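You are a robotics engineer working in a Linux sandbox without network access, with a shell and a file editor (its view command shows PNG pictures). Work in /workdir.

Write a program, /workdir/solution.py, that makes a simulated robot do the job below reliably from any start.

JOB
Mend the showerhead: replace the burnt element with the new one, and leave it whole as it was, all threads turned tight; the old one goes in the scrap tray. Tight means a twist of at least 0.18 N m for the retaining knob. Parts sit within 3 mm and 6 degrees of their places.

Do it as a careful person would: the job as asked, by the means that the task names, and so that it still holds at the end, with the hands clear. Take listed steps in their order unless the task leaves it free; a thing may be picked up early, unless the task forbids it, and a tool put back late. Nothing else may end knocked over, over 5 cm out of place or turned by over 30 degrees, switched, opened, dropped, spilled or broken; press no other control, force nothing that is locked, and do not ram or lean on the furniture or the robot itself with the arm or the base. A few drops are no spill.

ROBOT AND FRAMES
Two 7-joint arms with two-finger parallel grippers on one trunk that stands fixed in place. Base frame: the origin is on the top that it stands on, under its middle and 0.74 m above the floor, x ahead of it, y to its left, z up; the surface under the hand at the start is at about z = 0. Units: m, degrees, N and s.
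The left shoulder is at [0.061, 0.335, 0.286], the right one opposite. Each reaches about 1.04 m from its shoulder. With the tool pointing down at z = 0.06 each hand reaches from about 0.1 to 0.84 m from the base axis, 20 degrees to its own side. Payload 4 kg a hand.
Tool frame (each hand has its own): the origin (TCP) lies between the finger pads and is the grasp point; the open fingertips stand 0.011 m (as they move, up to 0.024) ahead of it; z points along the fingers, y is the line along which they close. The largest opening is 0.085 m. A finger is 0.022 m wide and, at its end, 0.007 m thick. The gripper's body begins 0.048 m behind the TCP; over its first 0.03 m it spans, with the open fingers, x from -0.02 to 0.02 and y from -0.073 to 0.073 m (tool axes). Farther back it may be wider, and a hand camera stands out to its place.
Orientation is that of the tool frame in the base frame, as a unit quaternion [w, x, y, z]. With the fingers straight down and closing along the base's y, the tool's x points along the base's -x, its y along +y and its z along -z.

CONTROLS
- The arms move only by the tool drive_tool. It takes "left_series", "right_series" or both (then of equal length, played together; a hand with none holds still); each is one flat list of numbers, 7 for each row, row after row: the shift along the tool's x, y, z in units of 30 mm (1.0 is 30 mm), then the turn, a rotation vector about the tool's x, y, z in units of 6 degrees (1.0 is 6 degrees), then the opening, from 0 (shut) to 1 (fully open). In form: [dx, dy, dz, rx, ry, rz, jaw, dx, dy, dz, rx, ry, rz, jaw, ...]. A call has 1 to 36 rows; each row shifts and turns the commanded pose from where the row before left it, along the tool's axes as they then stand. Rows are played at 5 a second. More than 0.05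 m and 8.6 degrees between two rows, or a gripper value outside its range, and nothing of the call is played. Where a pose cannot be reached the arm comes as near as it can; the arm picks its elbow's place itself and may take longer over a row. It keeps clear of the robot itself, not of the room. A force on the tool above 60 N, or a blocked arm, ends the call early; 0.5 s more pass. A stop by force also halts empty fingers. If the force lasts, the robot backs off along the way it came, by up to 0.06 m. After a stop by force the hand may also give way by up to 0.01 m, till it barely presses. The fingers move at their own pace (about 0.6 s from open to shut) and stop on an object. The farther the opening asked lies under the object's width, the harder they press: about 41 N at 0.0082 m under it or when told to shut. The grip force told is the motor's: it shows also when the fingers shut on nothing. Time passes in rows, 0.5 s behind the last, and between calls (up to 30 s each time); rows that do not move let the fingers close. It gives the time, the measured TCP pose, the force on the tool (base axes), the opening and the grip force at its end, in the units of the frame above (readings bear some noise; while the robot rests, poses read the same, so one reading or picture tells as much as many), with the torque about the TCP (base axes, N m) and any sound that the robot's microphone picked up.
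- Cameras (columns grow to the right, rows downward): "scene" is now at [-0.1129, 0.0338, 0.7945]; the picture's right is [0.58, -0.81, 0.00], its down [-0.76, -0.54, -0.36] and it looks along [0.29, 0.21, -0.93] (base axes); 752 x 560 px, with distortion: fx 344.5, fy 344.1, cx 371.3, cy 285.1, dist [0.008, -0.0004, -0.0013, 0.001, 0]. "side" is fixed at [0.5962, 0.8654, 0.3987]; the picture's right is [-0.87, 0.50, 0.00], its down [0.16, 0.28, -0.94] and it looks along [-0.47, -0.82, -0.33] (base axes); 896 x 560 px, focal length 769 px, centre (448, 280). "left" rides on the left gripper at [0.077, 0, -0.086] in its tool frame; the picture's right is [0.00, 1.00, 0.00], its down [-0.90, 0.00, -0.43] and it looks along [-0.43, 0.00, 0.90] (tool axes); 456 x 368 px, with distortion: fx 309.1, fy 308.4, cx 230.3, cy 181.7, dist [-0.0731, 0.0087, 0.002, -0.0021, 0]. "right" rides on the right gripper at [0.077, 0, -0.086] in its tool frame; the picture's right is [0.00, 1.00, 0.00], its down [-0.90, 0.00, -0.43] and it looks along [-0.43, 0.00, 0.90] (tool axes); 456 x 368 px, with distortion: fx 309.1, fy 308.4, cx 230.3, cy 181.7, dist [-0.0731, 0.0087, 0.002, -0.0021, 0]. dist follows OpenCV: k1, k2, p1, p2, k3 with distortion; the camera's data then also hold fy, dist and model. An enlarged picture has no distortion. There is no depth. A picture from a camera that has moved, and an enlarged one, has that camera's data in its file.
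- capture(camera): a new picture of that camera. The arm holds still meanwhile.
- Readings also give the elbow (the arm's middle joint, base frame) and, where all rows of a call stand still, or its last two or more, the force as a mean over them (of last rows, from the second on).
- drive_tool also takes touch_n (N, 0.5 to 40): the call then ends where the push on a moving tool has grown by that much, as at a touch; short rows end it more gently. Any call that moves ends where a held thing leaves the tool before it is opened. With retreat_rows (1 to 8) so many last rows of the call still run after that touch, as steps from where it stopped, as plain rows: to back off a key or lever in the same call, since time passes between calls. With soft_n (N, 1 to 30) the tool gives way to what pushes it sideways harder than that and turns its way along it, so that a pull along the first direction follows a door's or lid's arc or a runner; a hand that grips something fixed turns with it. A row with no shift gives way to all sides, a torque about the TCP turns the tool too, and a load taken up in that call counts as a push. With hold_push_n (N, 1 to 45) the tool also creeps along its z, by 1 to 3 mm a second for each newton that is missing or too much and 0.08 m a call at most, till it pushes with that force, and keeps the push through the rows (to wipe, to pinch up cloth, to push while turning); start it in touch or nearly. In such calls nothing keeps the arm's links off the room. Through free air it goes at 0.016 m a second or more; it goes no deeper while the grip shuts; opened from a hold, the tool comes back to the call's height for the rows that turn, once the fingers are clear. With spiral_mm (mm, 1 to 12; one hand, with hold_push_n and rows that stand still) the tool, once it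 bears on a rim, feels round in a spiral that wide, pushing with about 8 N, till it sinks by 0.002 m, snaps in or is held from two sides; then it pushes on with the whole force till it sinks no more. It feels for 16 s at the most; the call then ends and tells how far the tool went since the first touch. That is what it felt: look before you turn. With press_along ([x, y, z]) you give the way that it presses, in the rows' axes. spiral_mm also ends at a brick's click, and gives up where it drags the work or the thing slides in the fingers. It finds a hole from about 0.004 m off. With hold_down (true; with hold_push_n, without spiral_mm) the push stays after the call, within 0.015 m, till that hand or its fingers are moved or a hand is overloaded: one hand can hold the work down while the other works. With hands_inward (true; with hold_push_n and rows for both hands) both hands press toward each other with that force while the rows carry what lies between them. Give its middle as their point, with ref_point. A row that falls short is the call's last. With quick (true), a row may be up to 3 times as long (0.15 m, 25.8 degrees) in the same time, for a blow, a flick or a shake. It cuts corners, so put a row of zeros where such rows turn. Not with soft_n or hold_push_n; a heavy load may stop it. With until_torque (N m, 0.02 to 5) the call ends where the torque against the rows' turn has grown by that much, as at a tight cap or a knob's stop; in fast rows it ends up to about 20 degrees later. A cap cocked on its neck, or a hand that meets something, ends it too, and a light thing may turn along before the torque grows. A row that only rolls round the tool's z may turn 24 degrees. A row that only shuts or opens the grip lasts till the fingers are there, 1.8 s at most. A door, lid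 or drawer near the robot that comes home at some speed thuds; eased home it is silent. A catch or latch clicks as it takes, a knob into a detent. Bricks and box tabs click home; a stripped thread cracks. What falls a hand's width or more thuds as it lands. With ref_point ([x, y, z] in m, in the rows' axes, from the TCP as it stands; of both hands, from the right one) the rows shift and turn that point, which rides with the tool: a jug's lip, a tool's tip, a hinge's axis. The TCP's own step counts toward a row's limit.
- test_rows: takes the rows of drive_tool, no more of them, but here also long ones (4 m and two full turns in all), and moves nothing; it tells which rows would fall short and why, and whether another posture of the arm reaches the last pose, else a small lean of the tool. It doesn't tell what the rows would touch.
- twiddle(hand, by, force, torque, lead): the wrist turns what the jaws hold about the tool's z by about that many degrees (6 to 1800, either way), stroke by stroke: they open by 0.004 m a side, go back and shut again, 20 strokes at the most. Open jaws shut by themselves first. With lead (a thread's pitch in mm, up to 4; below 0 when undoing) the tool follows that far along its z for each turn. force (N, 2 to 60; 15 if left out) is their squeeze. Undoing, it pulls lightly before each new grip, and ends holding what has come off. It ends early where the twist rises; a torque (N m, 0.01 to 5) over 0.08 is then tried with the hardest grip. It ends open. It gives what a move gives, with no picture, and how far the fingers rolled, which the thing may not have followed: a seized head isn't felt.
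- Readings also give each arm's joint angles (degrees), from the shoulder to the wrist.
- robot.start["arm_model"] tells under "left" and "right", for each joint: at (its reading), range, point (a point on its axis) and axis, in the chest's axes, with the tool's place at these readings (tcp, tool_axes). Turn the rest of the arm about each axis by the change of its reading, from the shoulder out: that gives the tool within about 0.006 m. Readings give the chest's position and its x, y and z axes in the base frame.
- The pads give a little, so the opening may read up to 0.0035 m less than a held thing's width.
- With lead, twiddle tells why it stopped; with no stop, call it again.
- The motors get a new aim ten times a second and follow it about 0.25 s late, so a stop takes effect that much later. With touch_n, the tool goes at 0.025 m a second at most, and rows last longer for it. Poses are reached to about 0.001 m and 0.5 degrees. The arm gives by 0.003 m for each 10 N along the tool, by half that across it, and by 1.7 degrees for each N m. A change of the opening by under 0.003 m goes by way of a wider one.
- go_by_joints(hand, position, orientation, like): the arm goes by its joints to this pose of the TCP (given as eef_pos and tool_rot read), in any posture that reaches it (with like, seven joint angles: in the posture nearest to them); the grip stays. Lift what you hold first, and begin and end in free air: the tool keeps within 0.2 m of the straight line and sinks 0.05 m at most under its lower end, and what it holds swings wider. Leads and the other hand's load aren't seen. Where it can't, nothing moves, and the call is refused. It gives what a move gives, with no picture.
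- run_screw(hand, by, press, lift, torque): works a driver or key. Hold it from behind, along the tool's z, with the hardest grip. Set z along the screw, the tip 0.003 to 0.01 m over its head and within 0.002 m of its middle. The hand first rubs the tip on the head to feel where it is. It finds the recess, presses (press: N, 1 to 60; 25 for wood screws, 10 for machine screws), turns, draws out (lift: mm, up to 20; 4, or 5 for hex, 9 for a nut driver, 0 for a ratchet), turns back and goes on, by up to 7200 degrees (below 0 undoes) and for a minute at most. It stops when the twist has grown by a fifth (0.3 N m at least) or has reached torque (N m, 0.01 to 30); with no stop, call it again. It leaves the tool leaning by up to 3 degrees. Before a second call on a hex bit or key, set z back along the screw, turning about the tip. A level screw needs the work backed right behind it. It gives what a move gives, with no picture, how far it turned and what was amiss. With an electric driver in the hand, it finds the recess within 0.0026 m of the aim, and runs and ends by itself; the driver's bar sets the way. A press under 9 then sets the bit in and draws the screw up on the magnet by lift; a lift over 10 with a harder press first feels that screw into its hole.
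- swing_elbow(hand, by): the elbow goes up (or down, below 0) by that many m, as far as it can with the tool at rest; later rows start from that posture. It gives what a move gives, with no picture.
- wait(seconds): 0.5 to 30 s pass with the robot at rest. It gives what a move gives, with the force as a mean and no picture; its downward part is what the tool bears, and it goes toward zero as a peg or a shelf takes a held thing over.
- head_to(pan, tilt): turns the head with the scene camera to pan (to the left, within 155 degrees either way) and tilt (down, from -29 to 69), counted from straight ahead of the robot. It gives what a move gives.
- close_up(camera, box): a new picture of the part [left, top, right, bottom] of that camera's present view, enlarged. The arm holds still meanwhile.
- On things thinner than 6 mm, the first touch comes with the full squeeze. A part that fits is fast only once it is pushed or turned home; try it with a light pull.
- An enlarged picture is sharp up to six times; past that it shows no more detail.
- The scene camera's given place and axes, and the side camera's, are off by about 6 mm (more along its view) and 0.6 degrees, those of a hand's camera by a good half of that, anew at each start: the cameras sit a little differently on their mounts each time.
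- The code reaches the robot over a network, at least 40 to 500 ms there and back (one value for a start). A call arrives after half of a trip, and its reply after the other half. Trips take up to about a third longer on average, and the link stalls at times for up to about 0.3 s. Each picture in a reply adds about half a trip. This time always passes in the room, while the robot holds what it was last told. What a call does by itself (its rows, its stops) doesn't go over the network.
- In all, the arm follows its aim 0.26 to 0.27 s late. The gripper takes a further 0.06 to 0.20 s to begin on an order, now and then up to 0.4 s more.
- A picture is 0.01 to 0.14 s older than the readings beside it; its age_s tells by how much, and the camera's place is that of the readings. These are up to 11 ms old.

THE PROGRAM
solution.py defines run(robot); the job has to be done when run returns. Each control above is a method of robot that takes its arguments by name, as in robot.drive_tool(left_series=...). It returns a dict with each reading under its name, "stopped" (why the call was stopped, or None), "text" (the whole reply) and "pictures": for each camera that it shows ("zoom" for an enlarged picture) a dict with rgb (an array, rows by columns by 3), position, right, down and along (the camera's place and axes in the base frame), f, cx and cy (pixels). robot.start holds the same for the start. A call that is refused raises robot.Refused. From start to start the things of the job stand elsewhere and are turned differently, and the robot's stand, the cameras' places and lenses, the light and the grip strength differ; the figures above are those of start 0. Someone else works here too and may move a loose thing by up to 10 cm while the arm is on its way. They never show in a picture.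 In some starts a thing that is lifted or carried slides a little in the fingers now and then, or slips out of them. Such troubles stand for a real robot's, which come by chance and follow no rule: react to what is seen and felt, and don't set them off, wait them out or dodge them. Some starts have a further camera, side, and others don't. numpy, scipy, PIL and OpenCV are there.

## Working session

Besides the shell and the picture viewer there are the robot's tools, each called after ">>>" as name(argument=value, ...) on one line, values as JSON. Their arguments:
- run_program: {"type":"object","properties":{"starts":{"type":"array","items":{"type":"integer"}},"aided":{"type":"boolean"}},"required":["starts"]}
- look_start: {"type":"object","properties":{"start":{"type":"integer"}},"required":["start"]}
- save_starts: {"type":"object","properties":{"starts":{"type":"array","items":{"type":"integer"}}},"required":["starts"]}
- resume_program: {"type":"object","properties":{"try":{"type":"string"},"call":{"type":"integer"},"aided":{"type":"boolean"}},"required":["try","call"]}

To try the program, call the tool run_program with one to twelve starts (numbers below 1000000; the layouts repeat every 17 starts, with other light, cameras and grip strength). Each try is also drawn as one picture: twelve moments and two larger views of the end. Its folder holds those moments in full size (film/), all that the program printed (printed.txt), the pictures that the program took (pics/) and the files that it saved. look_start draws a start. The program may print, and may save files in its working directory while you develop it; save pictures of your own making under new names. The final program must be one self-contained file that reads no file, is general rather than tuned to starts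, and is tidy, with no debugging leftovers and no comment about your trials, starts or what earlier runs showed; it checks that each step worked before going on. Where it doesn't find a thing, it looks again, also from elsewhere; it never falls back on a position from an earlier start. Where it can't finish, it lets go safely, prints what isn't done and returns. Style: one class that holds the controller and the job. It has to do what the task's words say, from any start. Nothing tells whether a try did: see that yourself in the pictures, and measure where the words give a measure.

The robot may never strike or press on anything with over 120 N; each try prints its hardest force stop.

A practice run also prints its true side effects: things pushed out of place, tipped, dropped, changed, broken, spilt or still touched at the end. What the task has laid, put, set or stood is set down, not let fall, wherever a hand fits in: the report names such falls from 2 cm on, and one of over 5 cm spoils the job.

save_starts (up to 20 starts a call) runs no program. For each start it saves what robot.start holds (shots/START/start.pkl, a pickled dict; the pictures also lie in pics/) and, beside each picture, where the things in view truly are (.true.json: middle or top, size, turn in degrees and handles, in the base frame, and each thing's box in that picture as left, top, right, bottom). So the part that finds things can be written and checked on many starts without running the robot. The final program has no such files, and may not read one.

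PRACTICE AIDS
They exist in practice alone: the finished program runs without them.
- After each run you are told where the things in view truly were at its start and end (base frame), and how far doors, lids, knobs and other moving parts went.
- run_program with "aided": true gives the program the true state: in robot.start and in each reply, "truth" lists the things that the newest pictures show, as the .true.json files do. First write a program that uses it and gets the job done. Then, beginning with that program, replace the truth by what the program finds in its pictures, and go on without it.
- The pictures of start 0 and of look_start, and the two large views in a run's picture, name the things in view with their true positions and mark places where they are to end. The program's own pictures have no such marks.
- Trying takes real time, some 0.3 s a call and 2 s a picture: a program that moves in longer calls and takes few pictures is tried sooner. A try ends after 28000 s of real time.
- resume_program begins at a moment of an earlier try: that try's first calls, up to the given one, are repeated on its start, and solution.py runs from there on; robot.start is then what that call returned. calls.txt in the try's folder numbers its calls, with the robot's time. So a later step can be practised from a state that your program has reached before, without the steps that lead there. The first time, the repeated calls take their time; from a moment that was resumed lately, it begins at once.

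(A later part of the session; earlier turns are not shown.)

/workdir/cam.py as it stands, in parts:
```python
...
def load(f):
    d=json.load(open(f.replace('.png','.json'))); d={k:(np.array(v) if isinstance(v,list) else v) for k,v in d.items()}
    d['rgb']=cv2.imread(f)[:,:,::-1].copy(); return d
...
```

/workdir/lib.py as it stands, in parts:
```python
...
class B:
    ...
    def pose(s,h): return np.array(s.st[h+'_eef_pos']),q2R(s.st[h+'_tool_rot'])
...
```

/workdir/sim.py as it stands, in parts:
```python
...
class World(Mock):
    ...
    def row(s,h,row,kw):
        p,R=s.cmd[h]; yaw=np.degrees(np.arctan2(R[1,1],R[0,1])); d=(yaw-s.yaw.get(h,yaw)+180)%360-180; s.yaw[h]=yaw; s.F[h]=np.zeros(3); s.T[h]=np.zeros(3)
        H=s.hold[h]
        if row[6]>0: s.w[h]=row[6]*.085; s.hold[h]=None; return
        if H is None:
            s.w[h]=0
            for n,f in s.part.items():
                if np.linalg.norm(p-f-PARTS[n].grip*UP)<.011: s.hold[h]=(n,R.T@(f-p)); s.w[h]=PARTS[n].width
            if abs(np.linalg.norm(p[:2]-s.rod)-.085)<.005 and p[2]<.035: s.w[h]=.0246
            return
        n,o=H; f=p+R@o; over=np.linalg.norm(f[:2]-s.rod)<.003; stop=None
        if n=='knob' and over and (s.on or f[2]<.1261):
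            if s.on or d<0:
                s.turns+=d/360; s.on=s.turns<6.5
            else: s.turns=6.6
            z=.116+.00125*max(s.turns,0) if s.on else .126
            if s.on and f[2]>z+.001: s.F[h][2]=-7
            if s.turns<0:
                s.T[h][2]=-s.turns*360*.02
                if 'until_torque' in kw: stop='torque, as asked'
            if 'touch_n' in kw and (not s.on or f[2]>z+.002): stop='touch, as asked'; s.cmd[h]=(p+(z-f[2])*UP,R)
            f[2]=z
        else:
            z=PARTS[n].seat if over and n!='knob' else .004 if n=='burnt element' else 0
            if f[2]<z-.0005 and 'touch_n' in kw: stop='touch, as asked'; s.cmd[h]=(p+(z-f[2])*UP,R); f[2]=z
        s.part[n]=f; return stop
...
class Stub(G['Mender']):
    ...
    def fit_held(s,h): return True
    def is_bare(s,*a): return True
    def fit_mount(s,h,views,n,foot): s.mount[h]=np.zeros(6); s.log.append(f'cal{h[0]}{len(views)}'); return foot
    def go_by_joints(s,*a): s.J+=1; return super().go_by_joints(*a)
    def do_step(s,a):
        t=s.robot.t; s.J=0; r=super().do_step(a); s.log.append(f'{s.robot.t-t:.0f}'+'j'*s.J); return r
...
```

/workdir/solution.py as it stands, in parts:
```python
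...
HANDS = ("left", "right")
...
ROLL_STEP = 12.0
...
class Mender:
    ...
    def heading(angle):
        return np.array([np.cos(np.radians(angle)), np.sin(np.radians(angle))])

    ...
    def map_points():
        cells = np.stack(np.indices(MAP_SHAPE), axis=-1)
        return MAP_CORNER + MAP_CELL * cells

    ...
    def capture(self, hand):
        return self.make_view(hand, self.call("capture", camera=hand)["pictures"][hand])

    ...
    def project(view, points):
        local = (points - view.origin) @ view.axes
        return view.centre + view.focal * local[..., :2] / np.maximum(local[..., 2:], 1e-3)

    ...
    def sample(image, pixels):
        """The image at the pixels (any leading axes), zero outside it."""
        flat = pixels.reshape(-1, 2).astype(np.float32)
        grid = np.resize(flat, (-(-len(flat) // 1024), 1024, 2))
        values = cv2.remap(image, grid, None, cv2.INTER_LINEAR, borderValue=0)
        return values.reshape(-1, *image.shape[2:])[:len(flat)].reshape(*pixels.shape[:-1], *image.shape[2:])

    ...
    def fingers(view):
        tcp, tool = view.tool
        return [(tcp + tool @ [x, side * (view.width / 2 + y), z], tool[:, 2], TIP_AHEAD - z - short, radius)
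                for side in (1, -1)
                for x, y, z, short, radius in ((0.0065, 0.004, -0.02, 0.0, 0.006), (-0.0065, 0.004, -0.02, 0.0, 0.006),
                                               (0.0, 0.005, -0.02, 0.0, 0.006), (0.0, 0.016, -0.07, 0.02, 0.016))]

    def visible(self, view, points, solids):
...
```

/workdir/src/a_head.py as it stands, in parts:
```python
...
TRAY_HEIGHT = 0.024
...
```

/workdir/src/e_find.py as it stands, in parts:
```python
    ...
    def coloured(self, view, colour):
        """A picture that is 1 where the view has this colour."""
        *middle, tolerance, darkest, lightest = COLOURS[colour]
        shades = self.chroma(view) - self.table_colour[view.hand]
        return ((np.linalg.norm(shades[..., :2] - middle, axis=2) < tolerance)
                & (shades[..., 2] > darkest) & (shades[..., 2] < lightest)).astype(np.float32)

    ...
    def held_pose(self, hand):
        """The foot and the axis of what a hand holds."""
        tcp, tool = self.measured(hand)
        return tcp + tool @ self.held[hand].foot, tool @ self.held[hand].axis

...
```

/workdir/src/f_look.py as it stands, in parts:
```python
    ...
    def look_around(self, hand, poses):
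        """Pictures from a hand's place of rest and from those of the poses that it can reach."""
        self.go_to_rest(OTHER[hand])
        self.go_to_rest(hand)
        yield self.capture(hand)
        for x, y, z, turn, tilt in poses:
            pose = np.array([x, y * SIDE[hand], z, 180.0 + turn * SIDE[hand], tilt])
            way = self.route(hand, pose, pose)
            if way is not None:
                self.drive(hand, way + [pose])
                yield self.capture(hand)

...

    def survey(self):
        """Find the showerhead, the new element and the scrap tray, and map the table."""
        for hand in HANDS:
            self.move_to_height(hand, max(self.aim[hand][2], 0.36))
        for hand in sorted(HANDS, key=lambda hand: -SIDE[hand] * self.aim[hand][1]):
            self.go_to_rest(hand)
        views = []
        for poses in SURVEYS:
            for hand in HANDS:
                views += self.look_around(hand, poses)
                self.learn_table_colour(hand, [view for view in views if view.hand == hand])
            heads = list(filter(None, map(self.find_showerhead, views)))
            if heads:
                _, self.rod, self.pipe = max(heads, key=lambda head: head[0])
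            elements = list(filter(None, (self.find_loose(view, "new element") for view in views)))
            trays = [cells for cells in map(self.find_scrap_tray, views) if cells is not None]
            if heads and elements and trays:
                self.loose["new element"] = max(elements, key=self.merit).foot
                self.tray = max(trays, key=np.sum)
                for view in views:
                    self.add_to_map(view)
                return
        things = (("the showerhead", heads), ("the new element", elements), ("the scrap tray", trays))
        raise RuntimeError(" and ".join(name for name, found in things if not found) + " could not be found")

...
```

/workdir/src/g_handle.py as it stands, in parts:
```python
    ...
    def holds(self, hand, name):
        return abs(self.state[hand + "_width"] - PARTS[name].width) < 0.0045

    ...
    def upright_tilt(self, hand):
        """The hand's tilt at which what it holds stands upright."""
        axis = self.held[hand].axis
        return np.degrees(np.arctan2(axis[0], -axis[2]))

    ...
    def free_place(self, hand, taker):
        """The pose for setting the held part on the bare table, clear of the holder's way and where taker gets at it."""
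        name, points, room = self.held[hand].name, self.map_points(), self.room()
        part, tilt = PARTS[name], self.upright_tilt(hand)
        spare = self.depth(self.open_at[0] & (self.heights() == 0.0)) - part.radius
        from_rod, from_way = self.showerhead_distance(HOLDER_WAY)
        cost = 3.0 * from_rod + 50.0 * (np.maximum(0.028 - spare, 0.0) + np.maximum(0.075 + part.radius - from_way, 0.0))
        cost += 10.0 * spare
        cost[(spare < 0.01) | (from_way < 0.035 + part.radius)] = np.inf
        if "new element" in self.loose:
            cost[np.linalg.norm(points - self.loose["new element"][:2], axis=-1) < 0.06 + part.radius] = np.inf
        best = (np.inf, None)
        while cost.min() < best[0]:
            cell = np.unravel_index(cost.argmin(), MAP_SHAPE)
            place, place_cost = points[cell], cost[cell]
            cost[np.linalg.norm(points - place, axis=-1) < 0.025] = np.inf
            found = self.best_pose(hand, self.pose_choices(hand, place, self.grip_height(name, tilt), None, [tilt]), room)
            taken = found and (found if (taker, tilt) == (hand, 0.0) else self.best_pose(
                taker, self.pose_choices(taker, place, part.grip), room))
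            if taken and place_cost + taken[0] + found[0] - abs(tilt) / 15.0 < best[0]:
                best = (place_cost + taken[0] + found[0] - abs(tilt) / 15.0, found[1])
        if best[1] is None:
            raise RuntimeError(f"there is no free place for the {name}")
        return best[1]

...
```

```bash
cd /workdir && sed -i 's/<.011: s.hold\[h\]/<.011 and PARTS[n].width>s.w[h]: s.hold[h]/' sim.py && time python sim.py 2>&1 | cut -c1-260
```

```text
0 The showerhead is mended.
    right 643 s 350 calls 16 cpu 34jjj calr4 calr4 199jjj 16 16 18 39jjj 9 call4 call4 65jj 21 20 20 178jjj
1 Trouble: the burnt element could not be set down in the scrap tray.
Trouble: the burnt element could not be set down in the scrap tray.
Trouble: the burnt element could not be set down in the scrap tray.
Trouble: the burnt element could not be set down in the scrap tray.
Not done: put the burnt element in the scrap tray; put on the new element; put on the chamber; put on the strainer; put on the rose; screw the knob tight.
    right 416 s 221 calls 15 cpu 34jjj calr4 calr4 171jjj 16 16 18 35jjj 111
2 Trouble: the burnt element could not be set down in the scrap tray.
Trouble: the burnt element could not be set down in the scrap tray.
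Trouble: the burnt element could not be set down in the scrap tray.
Trouble: the burnt element could not be set down in the scrap tray.
Not done: put the burnt element in the scrap tray; put on the new element; put on the chamber; put on the strainer; put on the rose; screw the knob tight.
    right 419 s 222 calls 18 cpu 35jjj calr4 calr4 171jjj 16 16 18 36jjj 110
3 The showerhead is mended.
    right 533 s 272 calls 19 cpu 34jjj calr4 calr4 169jjj 16 16 18 33jjj 9 21 21 19 20 149jjj
4 The showerhead is mended.
    left 548 s 274 calls 15 cpu 35jjj call4 call4 172jjjj 16 15 17 36jjj 11 23 21 18 19 157jjj
5 The showerhead is mended.
    right 605 s 321 calls 16 cpu 34jjj calr3 calr3 172jjj 17 17 18 37jjj 9 call4 call4 66jj 20 20 20 167jjj
6 The showerhead is mended.
    left 571 s 288 calls 26 cpu 33jjj call4 call4 177jjjj 16 17 19 36jjj 9 40 21 22 20 154jjj
7 Trouble: the burnt element could not be set down in the scrap tray.
Trouble: the burnt element could not be set down in the scrap tray.
Trouble: the burnt element could not be set down in the scrap tray.
Trouble: the burnt element could not be set down in the scrap tray.
Not done: put the burnt element in the scrap tray; put on the new element; put on the chamber; put on the strainer; put on the rose; screw the knob tight.
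    right 414 s 221 calls 15 cpu 34jjj calr4 calr4 171jjj 16 15 17 35jjj 110
8 The showerhead is mended.
    right 545 s 276 calls 15 cpu 35jjj calr4 calr4 171jjj 16 16 18 36jjj 10 22 21 19 19 155jjj
9 The showerhead is mended.
    right 553 s 278 calls 16 cpu 35jjj calr4 calr4 172jjj 17 17 18 36jjj 9 22 21 20 20 158jjjj
10 The showerhead is mended.
    right 540 s 275 calls 15 cpu 34jjj calr4 calr4 170jjj 16 16 17 35jjj 10 23 21 19 20 153jjj
11 The showerhead is mended.
    left 542 s 278 calls 19 cpu 34jjj call4 call4 174jjjj 16 16 18 34jjj 9 22 22 19 19 151jjj
12 The showerhead is mended.
    left 544 s 274 calls 15 cpu 35jjj call4 call4 175jjjj 16 16 18 34jjj 9 22 22 19 20 150jjj
13 The showerhead is mended.
    right 550 s 286 calls 21 cpu 34jjj calr4 calr4 169jjj 16 16 17 33jjj 9 38 21 19 20 151jjj
14 Trouble: the burnt element could not be set down in the scrap tray.
Trouble: the burnt element could not be set down in the scrap tray.
Trouble: the burnt element could not be set down in the scrap tray.
Trouble: the burnt element could not be set down in the scrap tray.
Not done: put the burnt element in the scrap tray; put on the new element; put on the chamber; put on the strainer; put on the rose; screw the knob tight.
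    right 418 s 222 calls 21 cpu 35jjj calr4 calr4 171jjj 16 15 17 36jjj 112
15 The showerhead is mended.
    right 537 s 272 calls 18 cpu 34jjj calr4 calr4 169jjj 16 17 18 33jjj 9 23 21 20 20 149jjj
16 The showerhead is mended.
    right 556 s 286 calls 21 cpu 34jjj calr4 calr4 171jjj 16 16 17 35jjj 9 39 21 18 20 152jjj
real	5m4.535s
user	4m58.898s
sys	0m4.833s
```

View /workdir/v/a.png

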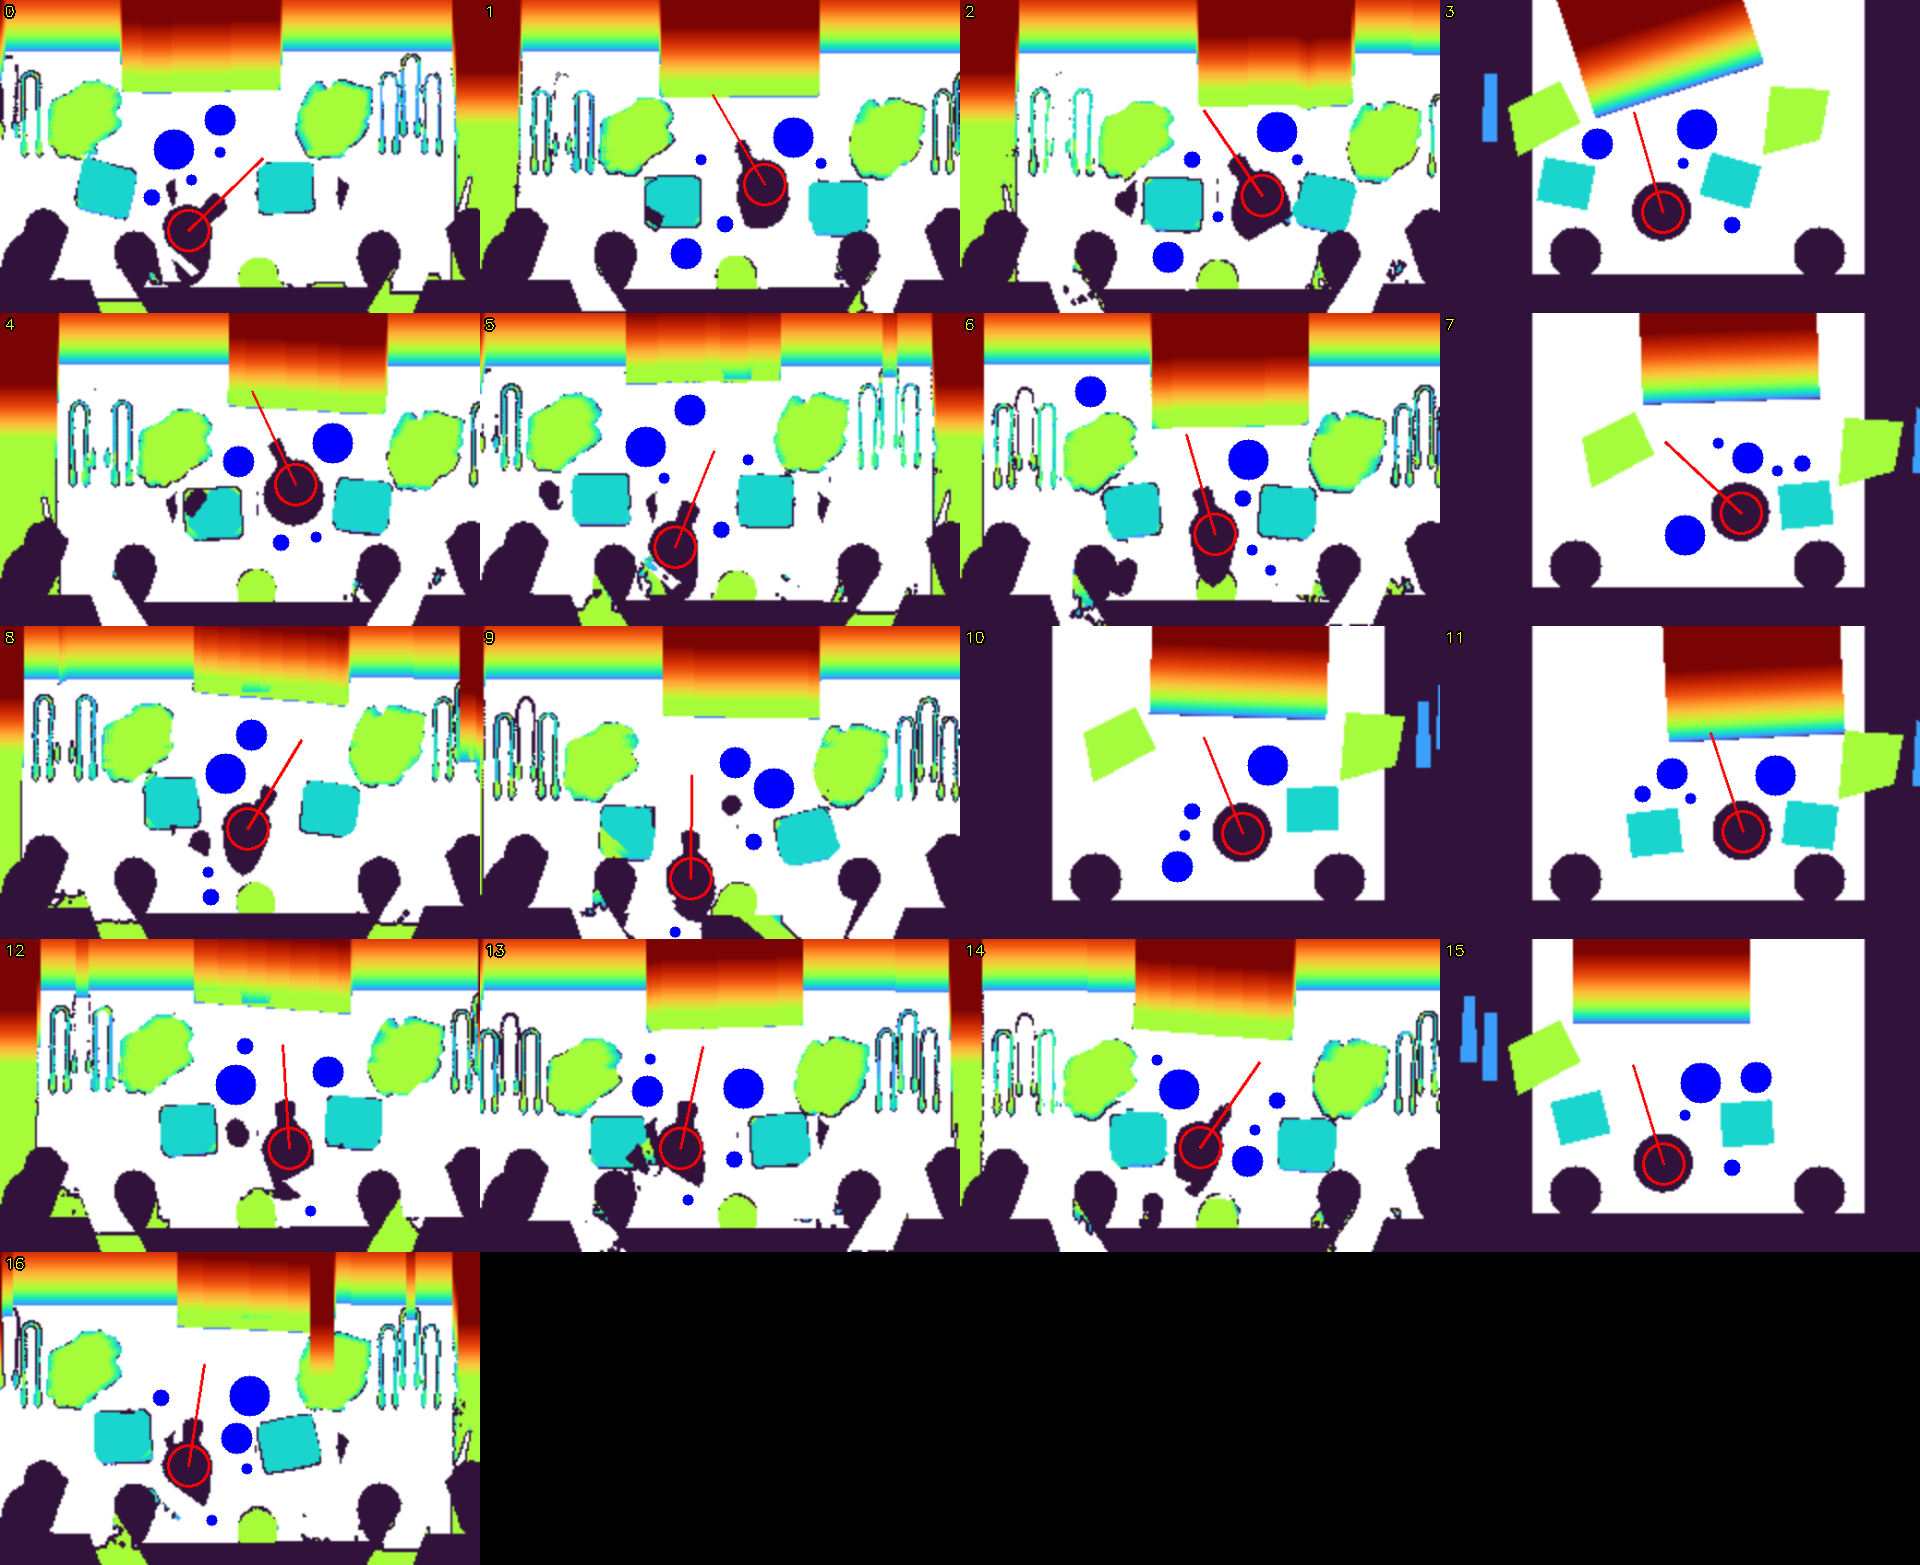

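```bash
cd /workdir && python - <<'E'
p='src/g_handle.py'; s=open(p).read()
s=s.replace('''        cost[(spare < 0.01) | (from_way < 0.035 + part.radius)] = np.inf
''','''        cost[(spare < 0.01) | (from_way < 0.035 + part.radius) | (points[..., 0] < 0.02 + part.radius)] = np.inf
''')
open(p,'w').write(s)
p='src/h_job.py'; s=open(p).read()
s=s.replace('''                self.capture(hand)
                return
''','''                if not self.shows_scrap(self.capture(hand)):
                    raise RuntimeError("the burnt element is not to be seen in the scrap tray")
                return
''')
open(p,'w').write(s)
p='src/f_look.py'; s=open(p).read()
s=s.replace('''    def survey(self):''','''    def shows_scrap(self, view):
        """Whether something as dark and as large as the burnt element is in the scrap tray."""
        points = np.c_[self.map_points()[self.tray], np.full(self.tray.sum(), TRAY_HEIGHT)]
        points = points[self.visible(view, points, self.fingers(view))]
        return np.sum(self.sample(self.coloured(view, "dark"), self.project(view, points)) > 0.5) > 15

    def survey(self):''')
open(p,'w').write(s)
p='sim.py'; s=open(p).read()
s=s.replace("    def is_bare(s,*a): return True\n","    def is_bare(s,*a): return True\n    def shows_scrap(s,v): return True\n")
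s=s.replace("else .004 if n=='burnt element' else 0","else .004+.016*np.hypot(R[2,0],R[2,1]) if n=='burnt element' else 0")
open(p,'w').write(s)
E
cat > d1.py <<'E'


# ---------------------------------------------------------------- dev harness
import pickle, re, time, traceback, zlib, base64
np.set_printoptions(precision=1, suppress=True, linewidth=200, legacy='1.25')
TN = {"knob": "retaining knob", "rose": "spray rose", "strainer": "strainer disc", "chamber": "heating chamber",
      "body": "shower body"}
RESUME = None
STOP = None


class Dev(Mender):
    n = 0
    step = 0
    quiet = False
    truth = {}

    def note(s, *a):
        with open('log.txt', 'a') as f:
            print(f"{s.n:3d} {s.state['time']:6.1f}", *a, file=f)

    def call(s, control, **k):
        s.n += 1
        try:
            r = super().call(control, **k)
        except s.robot.Refused as e:
            s.note('REFUSED', control, str(e)[:200]); raise
        if r.get('pictures'):
            s.truth = {t['name']: t for t in r.get('truth') or []}
        h = re.findall(r'heard[^\n]*', r['text'])
        if h: s.note('HEARD', h)
        if r['stopped'] and 'asked' not in r['stopped'] or 'out of reach' in r['text']: s.note('STOP', r['text'][:600])
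        for hand in HANDS:
            if s.held[hand] and not s.holds(hand, s.held[hand].name): s.note('LOST', hand, s.held[hand].name, r[hand + '_width'], r['text'][:300])
        return r

    def true(s, name):
        t = s.truth.get(TN.get(name, name))
        if t is None: return None
        xy = np.array(t['centre'][:2]) + (.036 * s.heading(t['yaw']) if name == 'body' else 0)
        return np.r_[xy, t.get('foot_top_z', [np.nan])[0]]

    def fit_standing(s, *a, **k):
        s.last = super().fit_standing(*a, **k); return s.last

    def find(s, *a):
        s.quiet = True; r = super().find(*a); s.quiet = False
        if r: s.note(' find', a[1], r.foot * 1000, round(r.score, 2), r.points)
        return r

    def confirm(s, view, name, foot, reach, slack=0.0003):
        r = super().confirm(view, name, foot, reach, slack)
        if not s.quiet:
            t = s.true(name); f = s.last
            s.note(' see' if r else ' NOSEE', name, f.foot * 1000, 'moved', (f.foot - foot) * 1000, round(f.score, 2), f.points,
                   '' if t is None else f'err {(f.foot - t) * 1000}')
        return r

    def fit_mount(s, hand, *a):
        s.quiet = True; r = super().fit_mount(hand, *a); s.quiet = False
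        s.note(' mount', hand, len(a[0]), s.mount[hand] * 1000); return r

    def fit_held(s, hand):
        r = super().fit_held(hand); h = s.held[hand]; t = s.true(h.name)
        s.note(' held' if r else ' NOHELD', h.name, h.foot * 1000, round(s.upright_tilt(hand), 1),
               '' if t is None else f'err {(s.held_pose(hand)[0] - t) * 1000}')
        return r

    def grasp(s, hand, name, foot):
        super().grasp(hand, name, foot); s.note(' grasp', hand, name, s.aim[hand][3:], s.held[hand].foot * 1000, s.state[hand + '_width'], s.state[hand + '_force'])

    def lower(s, hand, pose, f):
        r = super().lower(hand, pose, f); s.note(' lower', pose[:3] * 1000, pose[3:], round(r * 1000, 1), s.state[hand + '_force']); return r

    def let_go(s, hand):
        n = s.held[hand].name; r = super().let_go(hand); s.note(' letgo', n, r * 1000); return r

    def twist(s):
        r = super().twist(); s.note(' twist', round(s.aim[s.worker][3], 1), r); return r

    def knob_is_on_thread(s):
        r = super().knob_is_on_thread(); s.note(' onthread', r, round(s.aim[s.worker][2] * 1000, 1)); return r

    def turn_knob(s, foot, yaw, step=ROLL_STEP, **o):
        y = s.aim[s.worker][3]; r = super().turn_knob(foot, yaw, step, **o); w = s.worker
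        if abs(yaw - y) > 4: s.note(' turn', round(y), round(s.aim[w][3]), round(r[0][2] * 1000, 1), r[1], s.state[w + '_force'], s.state[w + '_ft_torque'], s.state[w + '_width'])
        return r

    def plan_hold(s, *a):
        r = super().plan_hold(*a); s.note(' plan', a[0], r and (round(r.score, 2), r.elbow_out, r.lean, round(r.wait_yaw), np.round(r.stroke))); return r

    def is_bare(s, *a):
        r = super().is_bare(*a)
        if not r: s.note(' NOTBARE', a[1] * 1000)
        return r

    def attempt(s, action):
        try:
            action(); return True
        except (RuntimeError, s.robot.Refused) as e:
            print(f"{s.n} Trouble: {e}."); s.note('TROUBLE', e); return False

    def mend(s):
        steps = s.steps()
        while s.step < len(steps) and s.step != STOP:
            d = {k: v for k, v in s.__dict__.items() if k not in ('robot', 'last')}
            d['state'] = {k: v for k, v in s.state.items() if k not in ('pictures', 'truth')}
            open(f'state_{s.step}_{s.n}.pkl', 'wb').write(zlib.compress(pickle.dumps(d)))
            s.note('STEP', s.step, steps[s.step][0], s.worker)
            if not s.do_step(steps[s.step][1]): break
            s.step += 1
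        if s.step != STOP: s.attempt(s.withdraw)
        s.note('END', s.step); print('END', s.step, 'of', len(steps))


def run(robot):
    if RESUME:
        s = Dev.__new__(Dev); s.__dict__.update(pickle.loads(zlib.decompress(base64.b64decode(RESUME)))); s.robot = robot; s.state.update(robot.start)
    else:
        s = Dev(robot)
    try:
        s.mend()
    except Exception:
        s.note('CRASH', traceback.format_exc()); print('CRASH', traceback.format_exc()[-300:])
E
cat > mkdev.sh <<'E'
#!/bin/sh
# dev build: real source + harness
cat src/*.py $1 > solution.py
E
./mkdev.sh d1.py && python -c "import solution" && python sim.py 1 14 | cut -c1-200; python - <<'E'
import json
d=json.load(open('/workdir/shots/3/pics/000_scene.true.json'))
d=d if isinstance(d,list) else d.get('things',d)
for t in d:
    if t['name'] in('spray rose','shower body','new element'): print(t)
E
```

```text
1 The showerhead is mended.
    right 541 s 275 calls 15 cpu 34jjj calr4 calr4 171jjj 16 16 17 35jjj 9 23 21 19 19 153jjj
14 The showerhead is mended.
    right 547 s 276 calls 16 cpu 35jjj calr4 calr4 171jjj 16 15 17 36jjj 10 25 21 18 19 155jjj
{'name': 'shower body', 'centre': [0.209, 0.107, 0.064], 'size': [0.182, 0.11, 0.128], 'yaw': -164.0, 'tilt': 0, 'foot_top_z': [0.0, 0.128], 'box': [196, 289, 332, 354]}
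{'name': 'spray rose', 'centre': [0.175, 0.098, 0.091], 'size': [0.11, 0.11, 0.05], 'yaw': -164.0, 'tilt': 0, 'foot_top_z': [0.066, 0.116], 'box': [192, 248, 280, 322]}
{'name': 'new element', 'centre': [0.217, 0.225, 0.022], 'size': [0.032, 0.032, 0.044], 'yaw': 133.0, 'tilt': 0, 'foot_top_z': [0.0, 0.044], 'box': [259, 242, 283, 277]}
```

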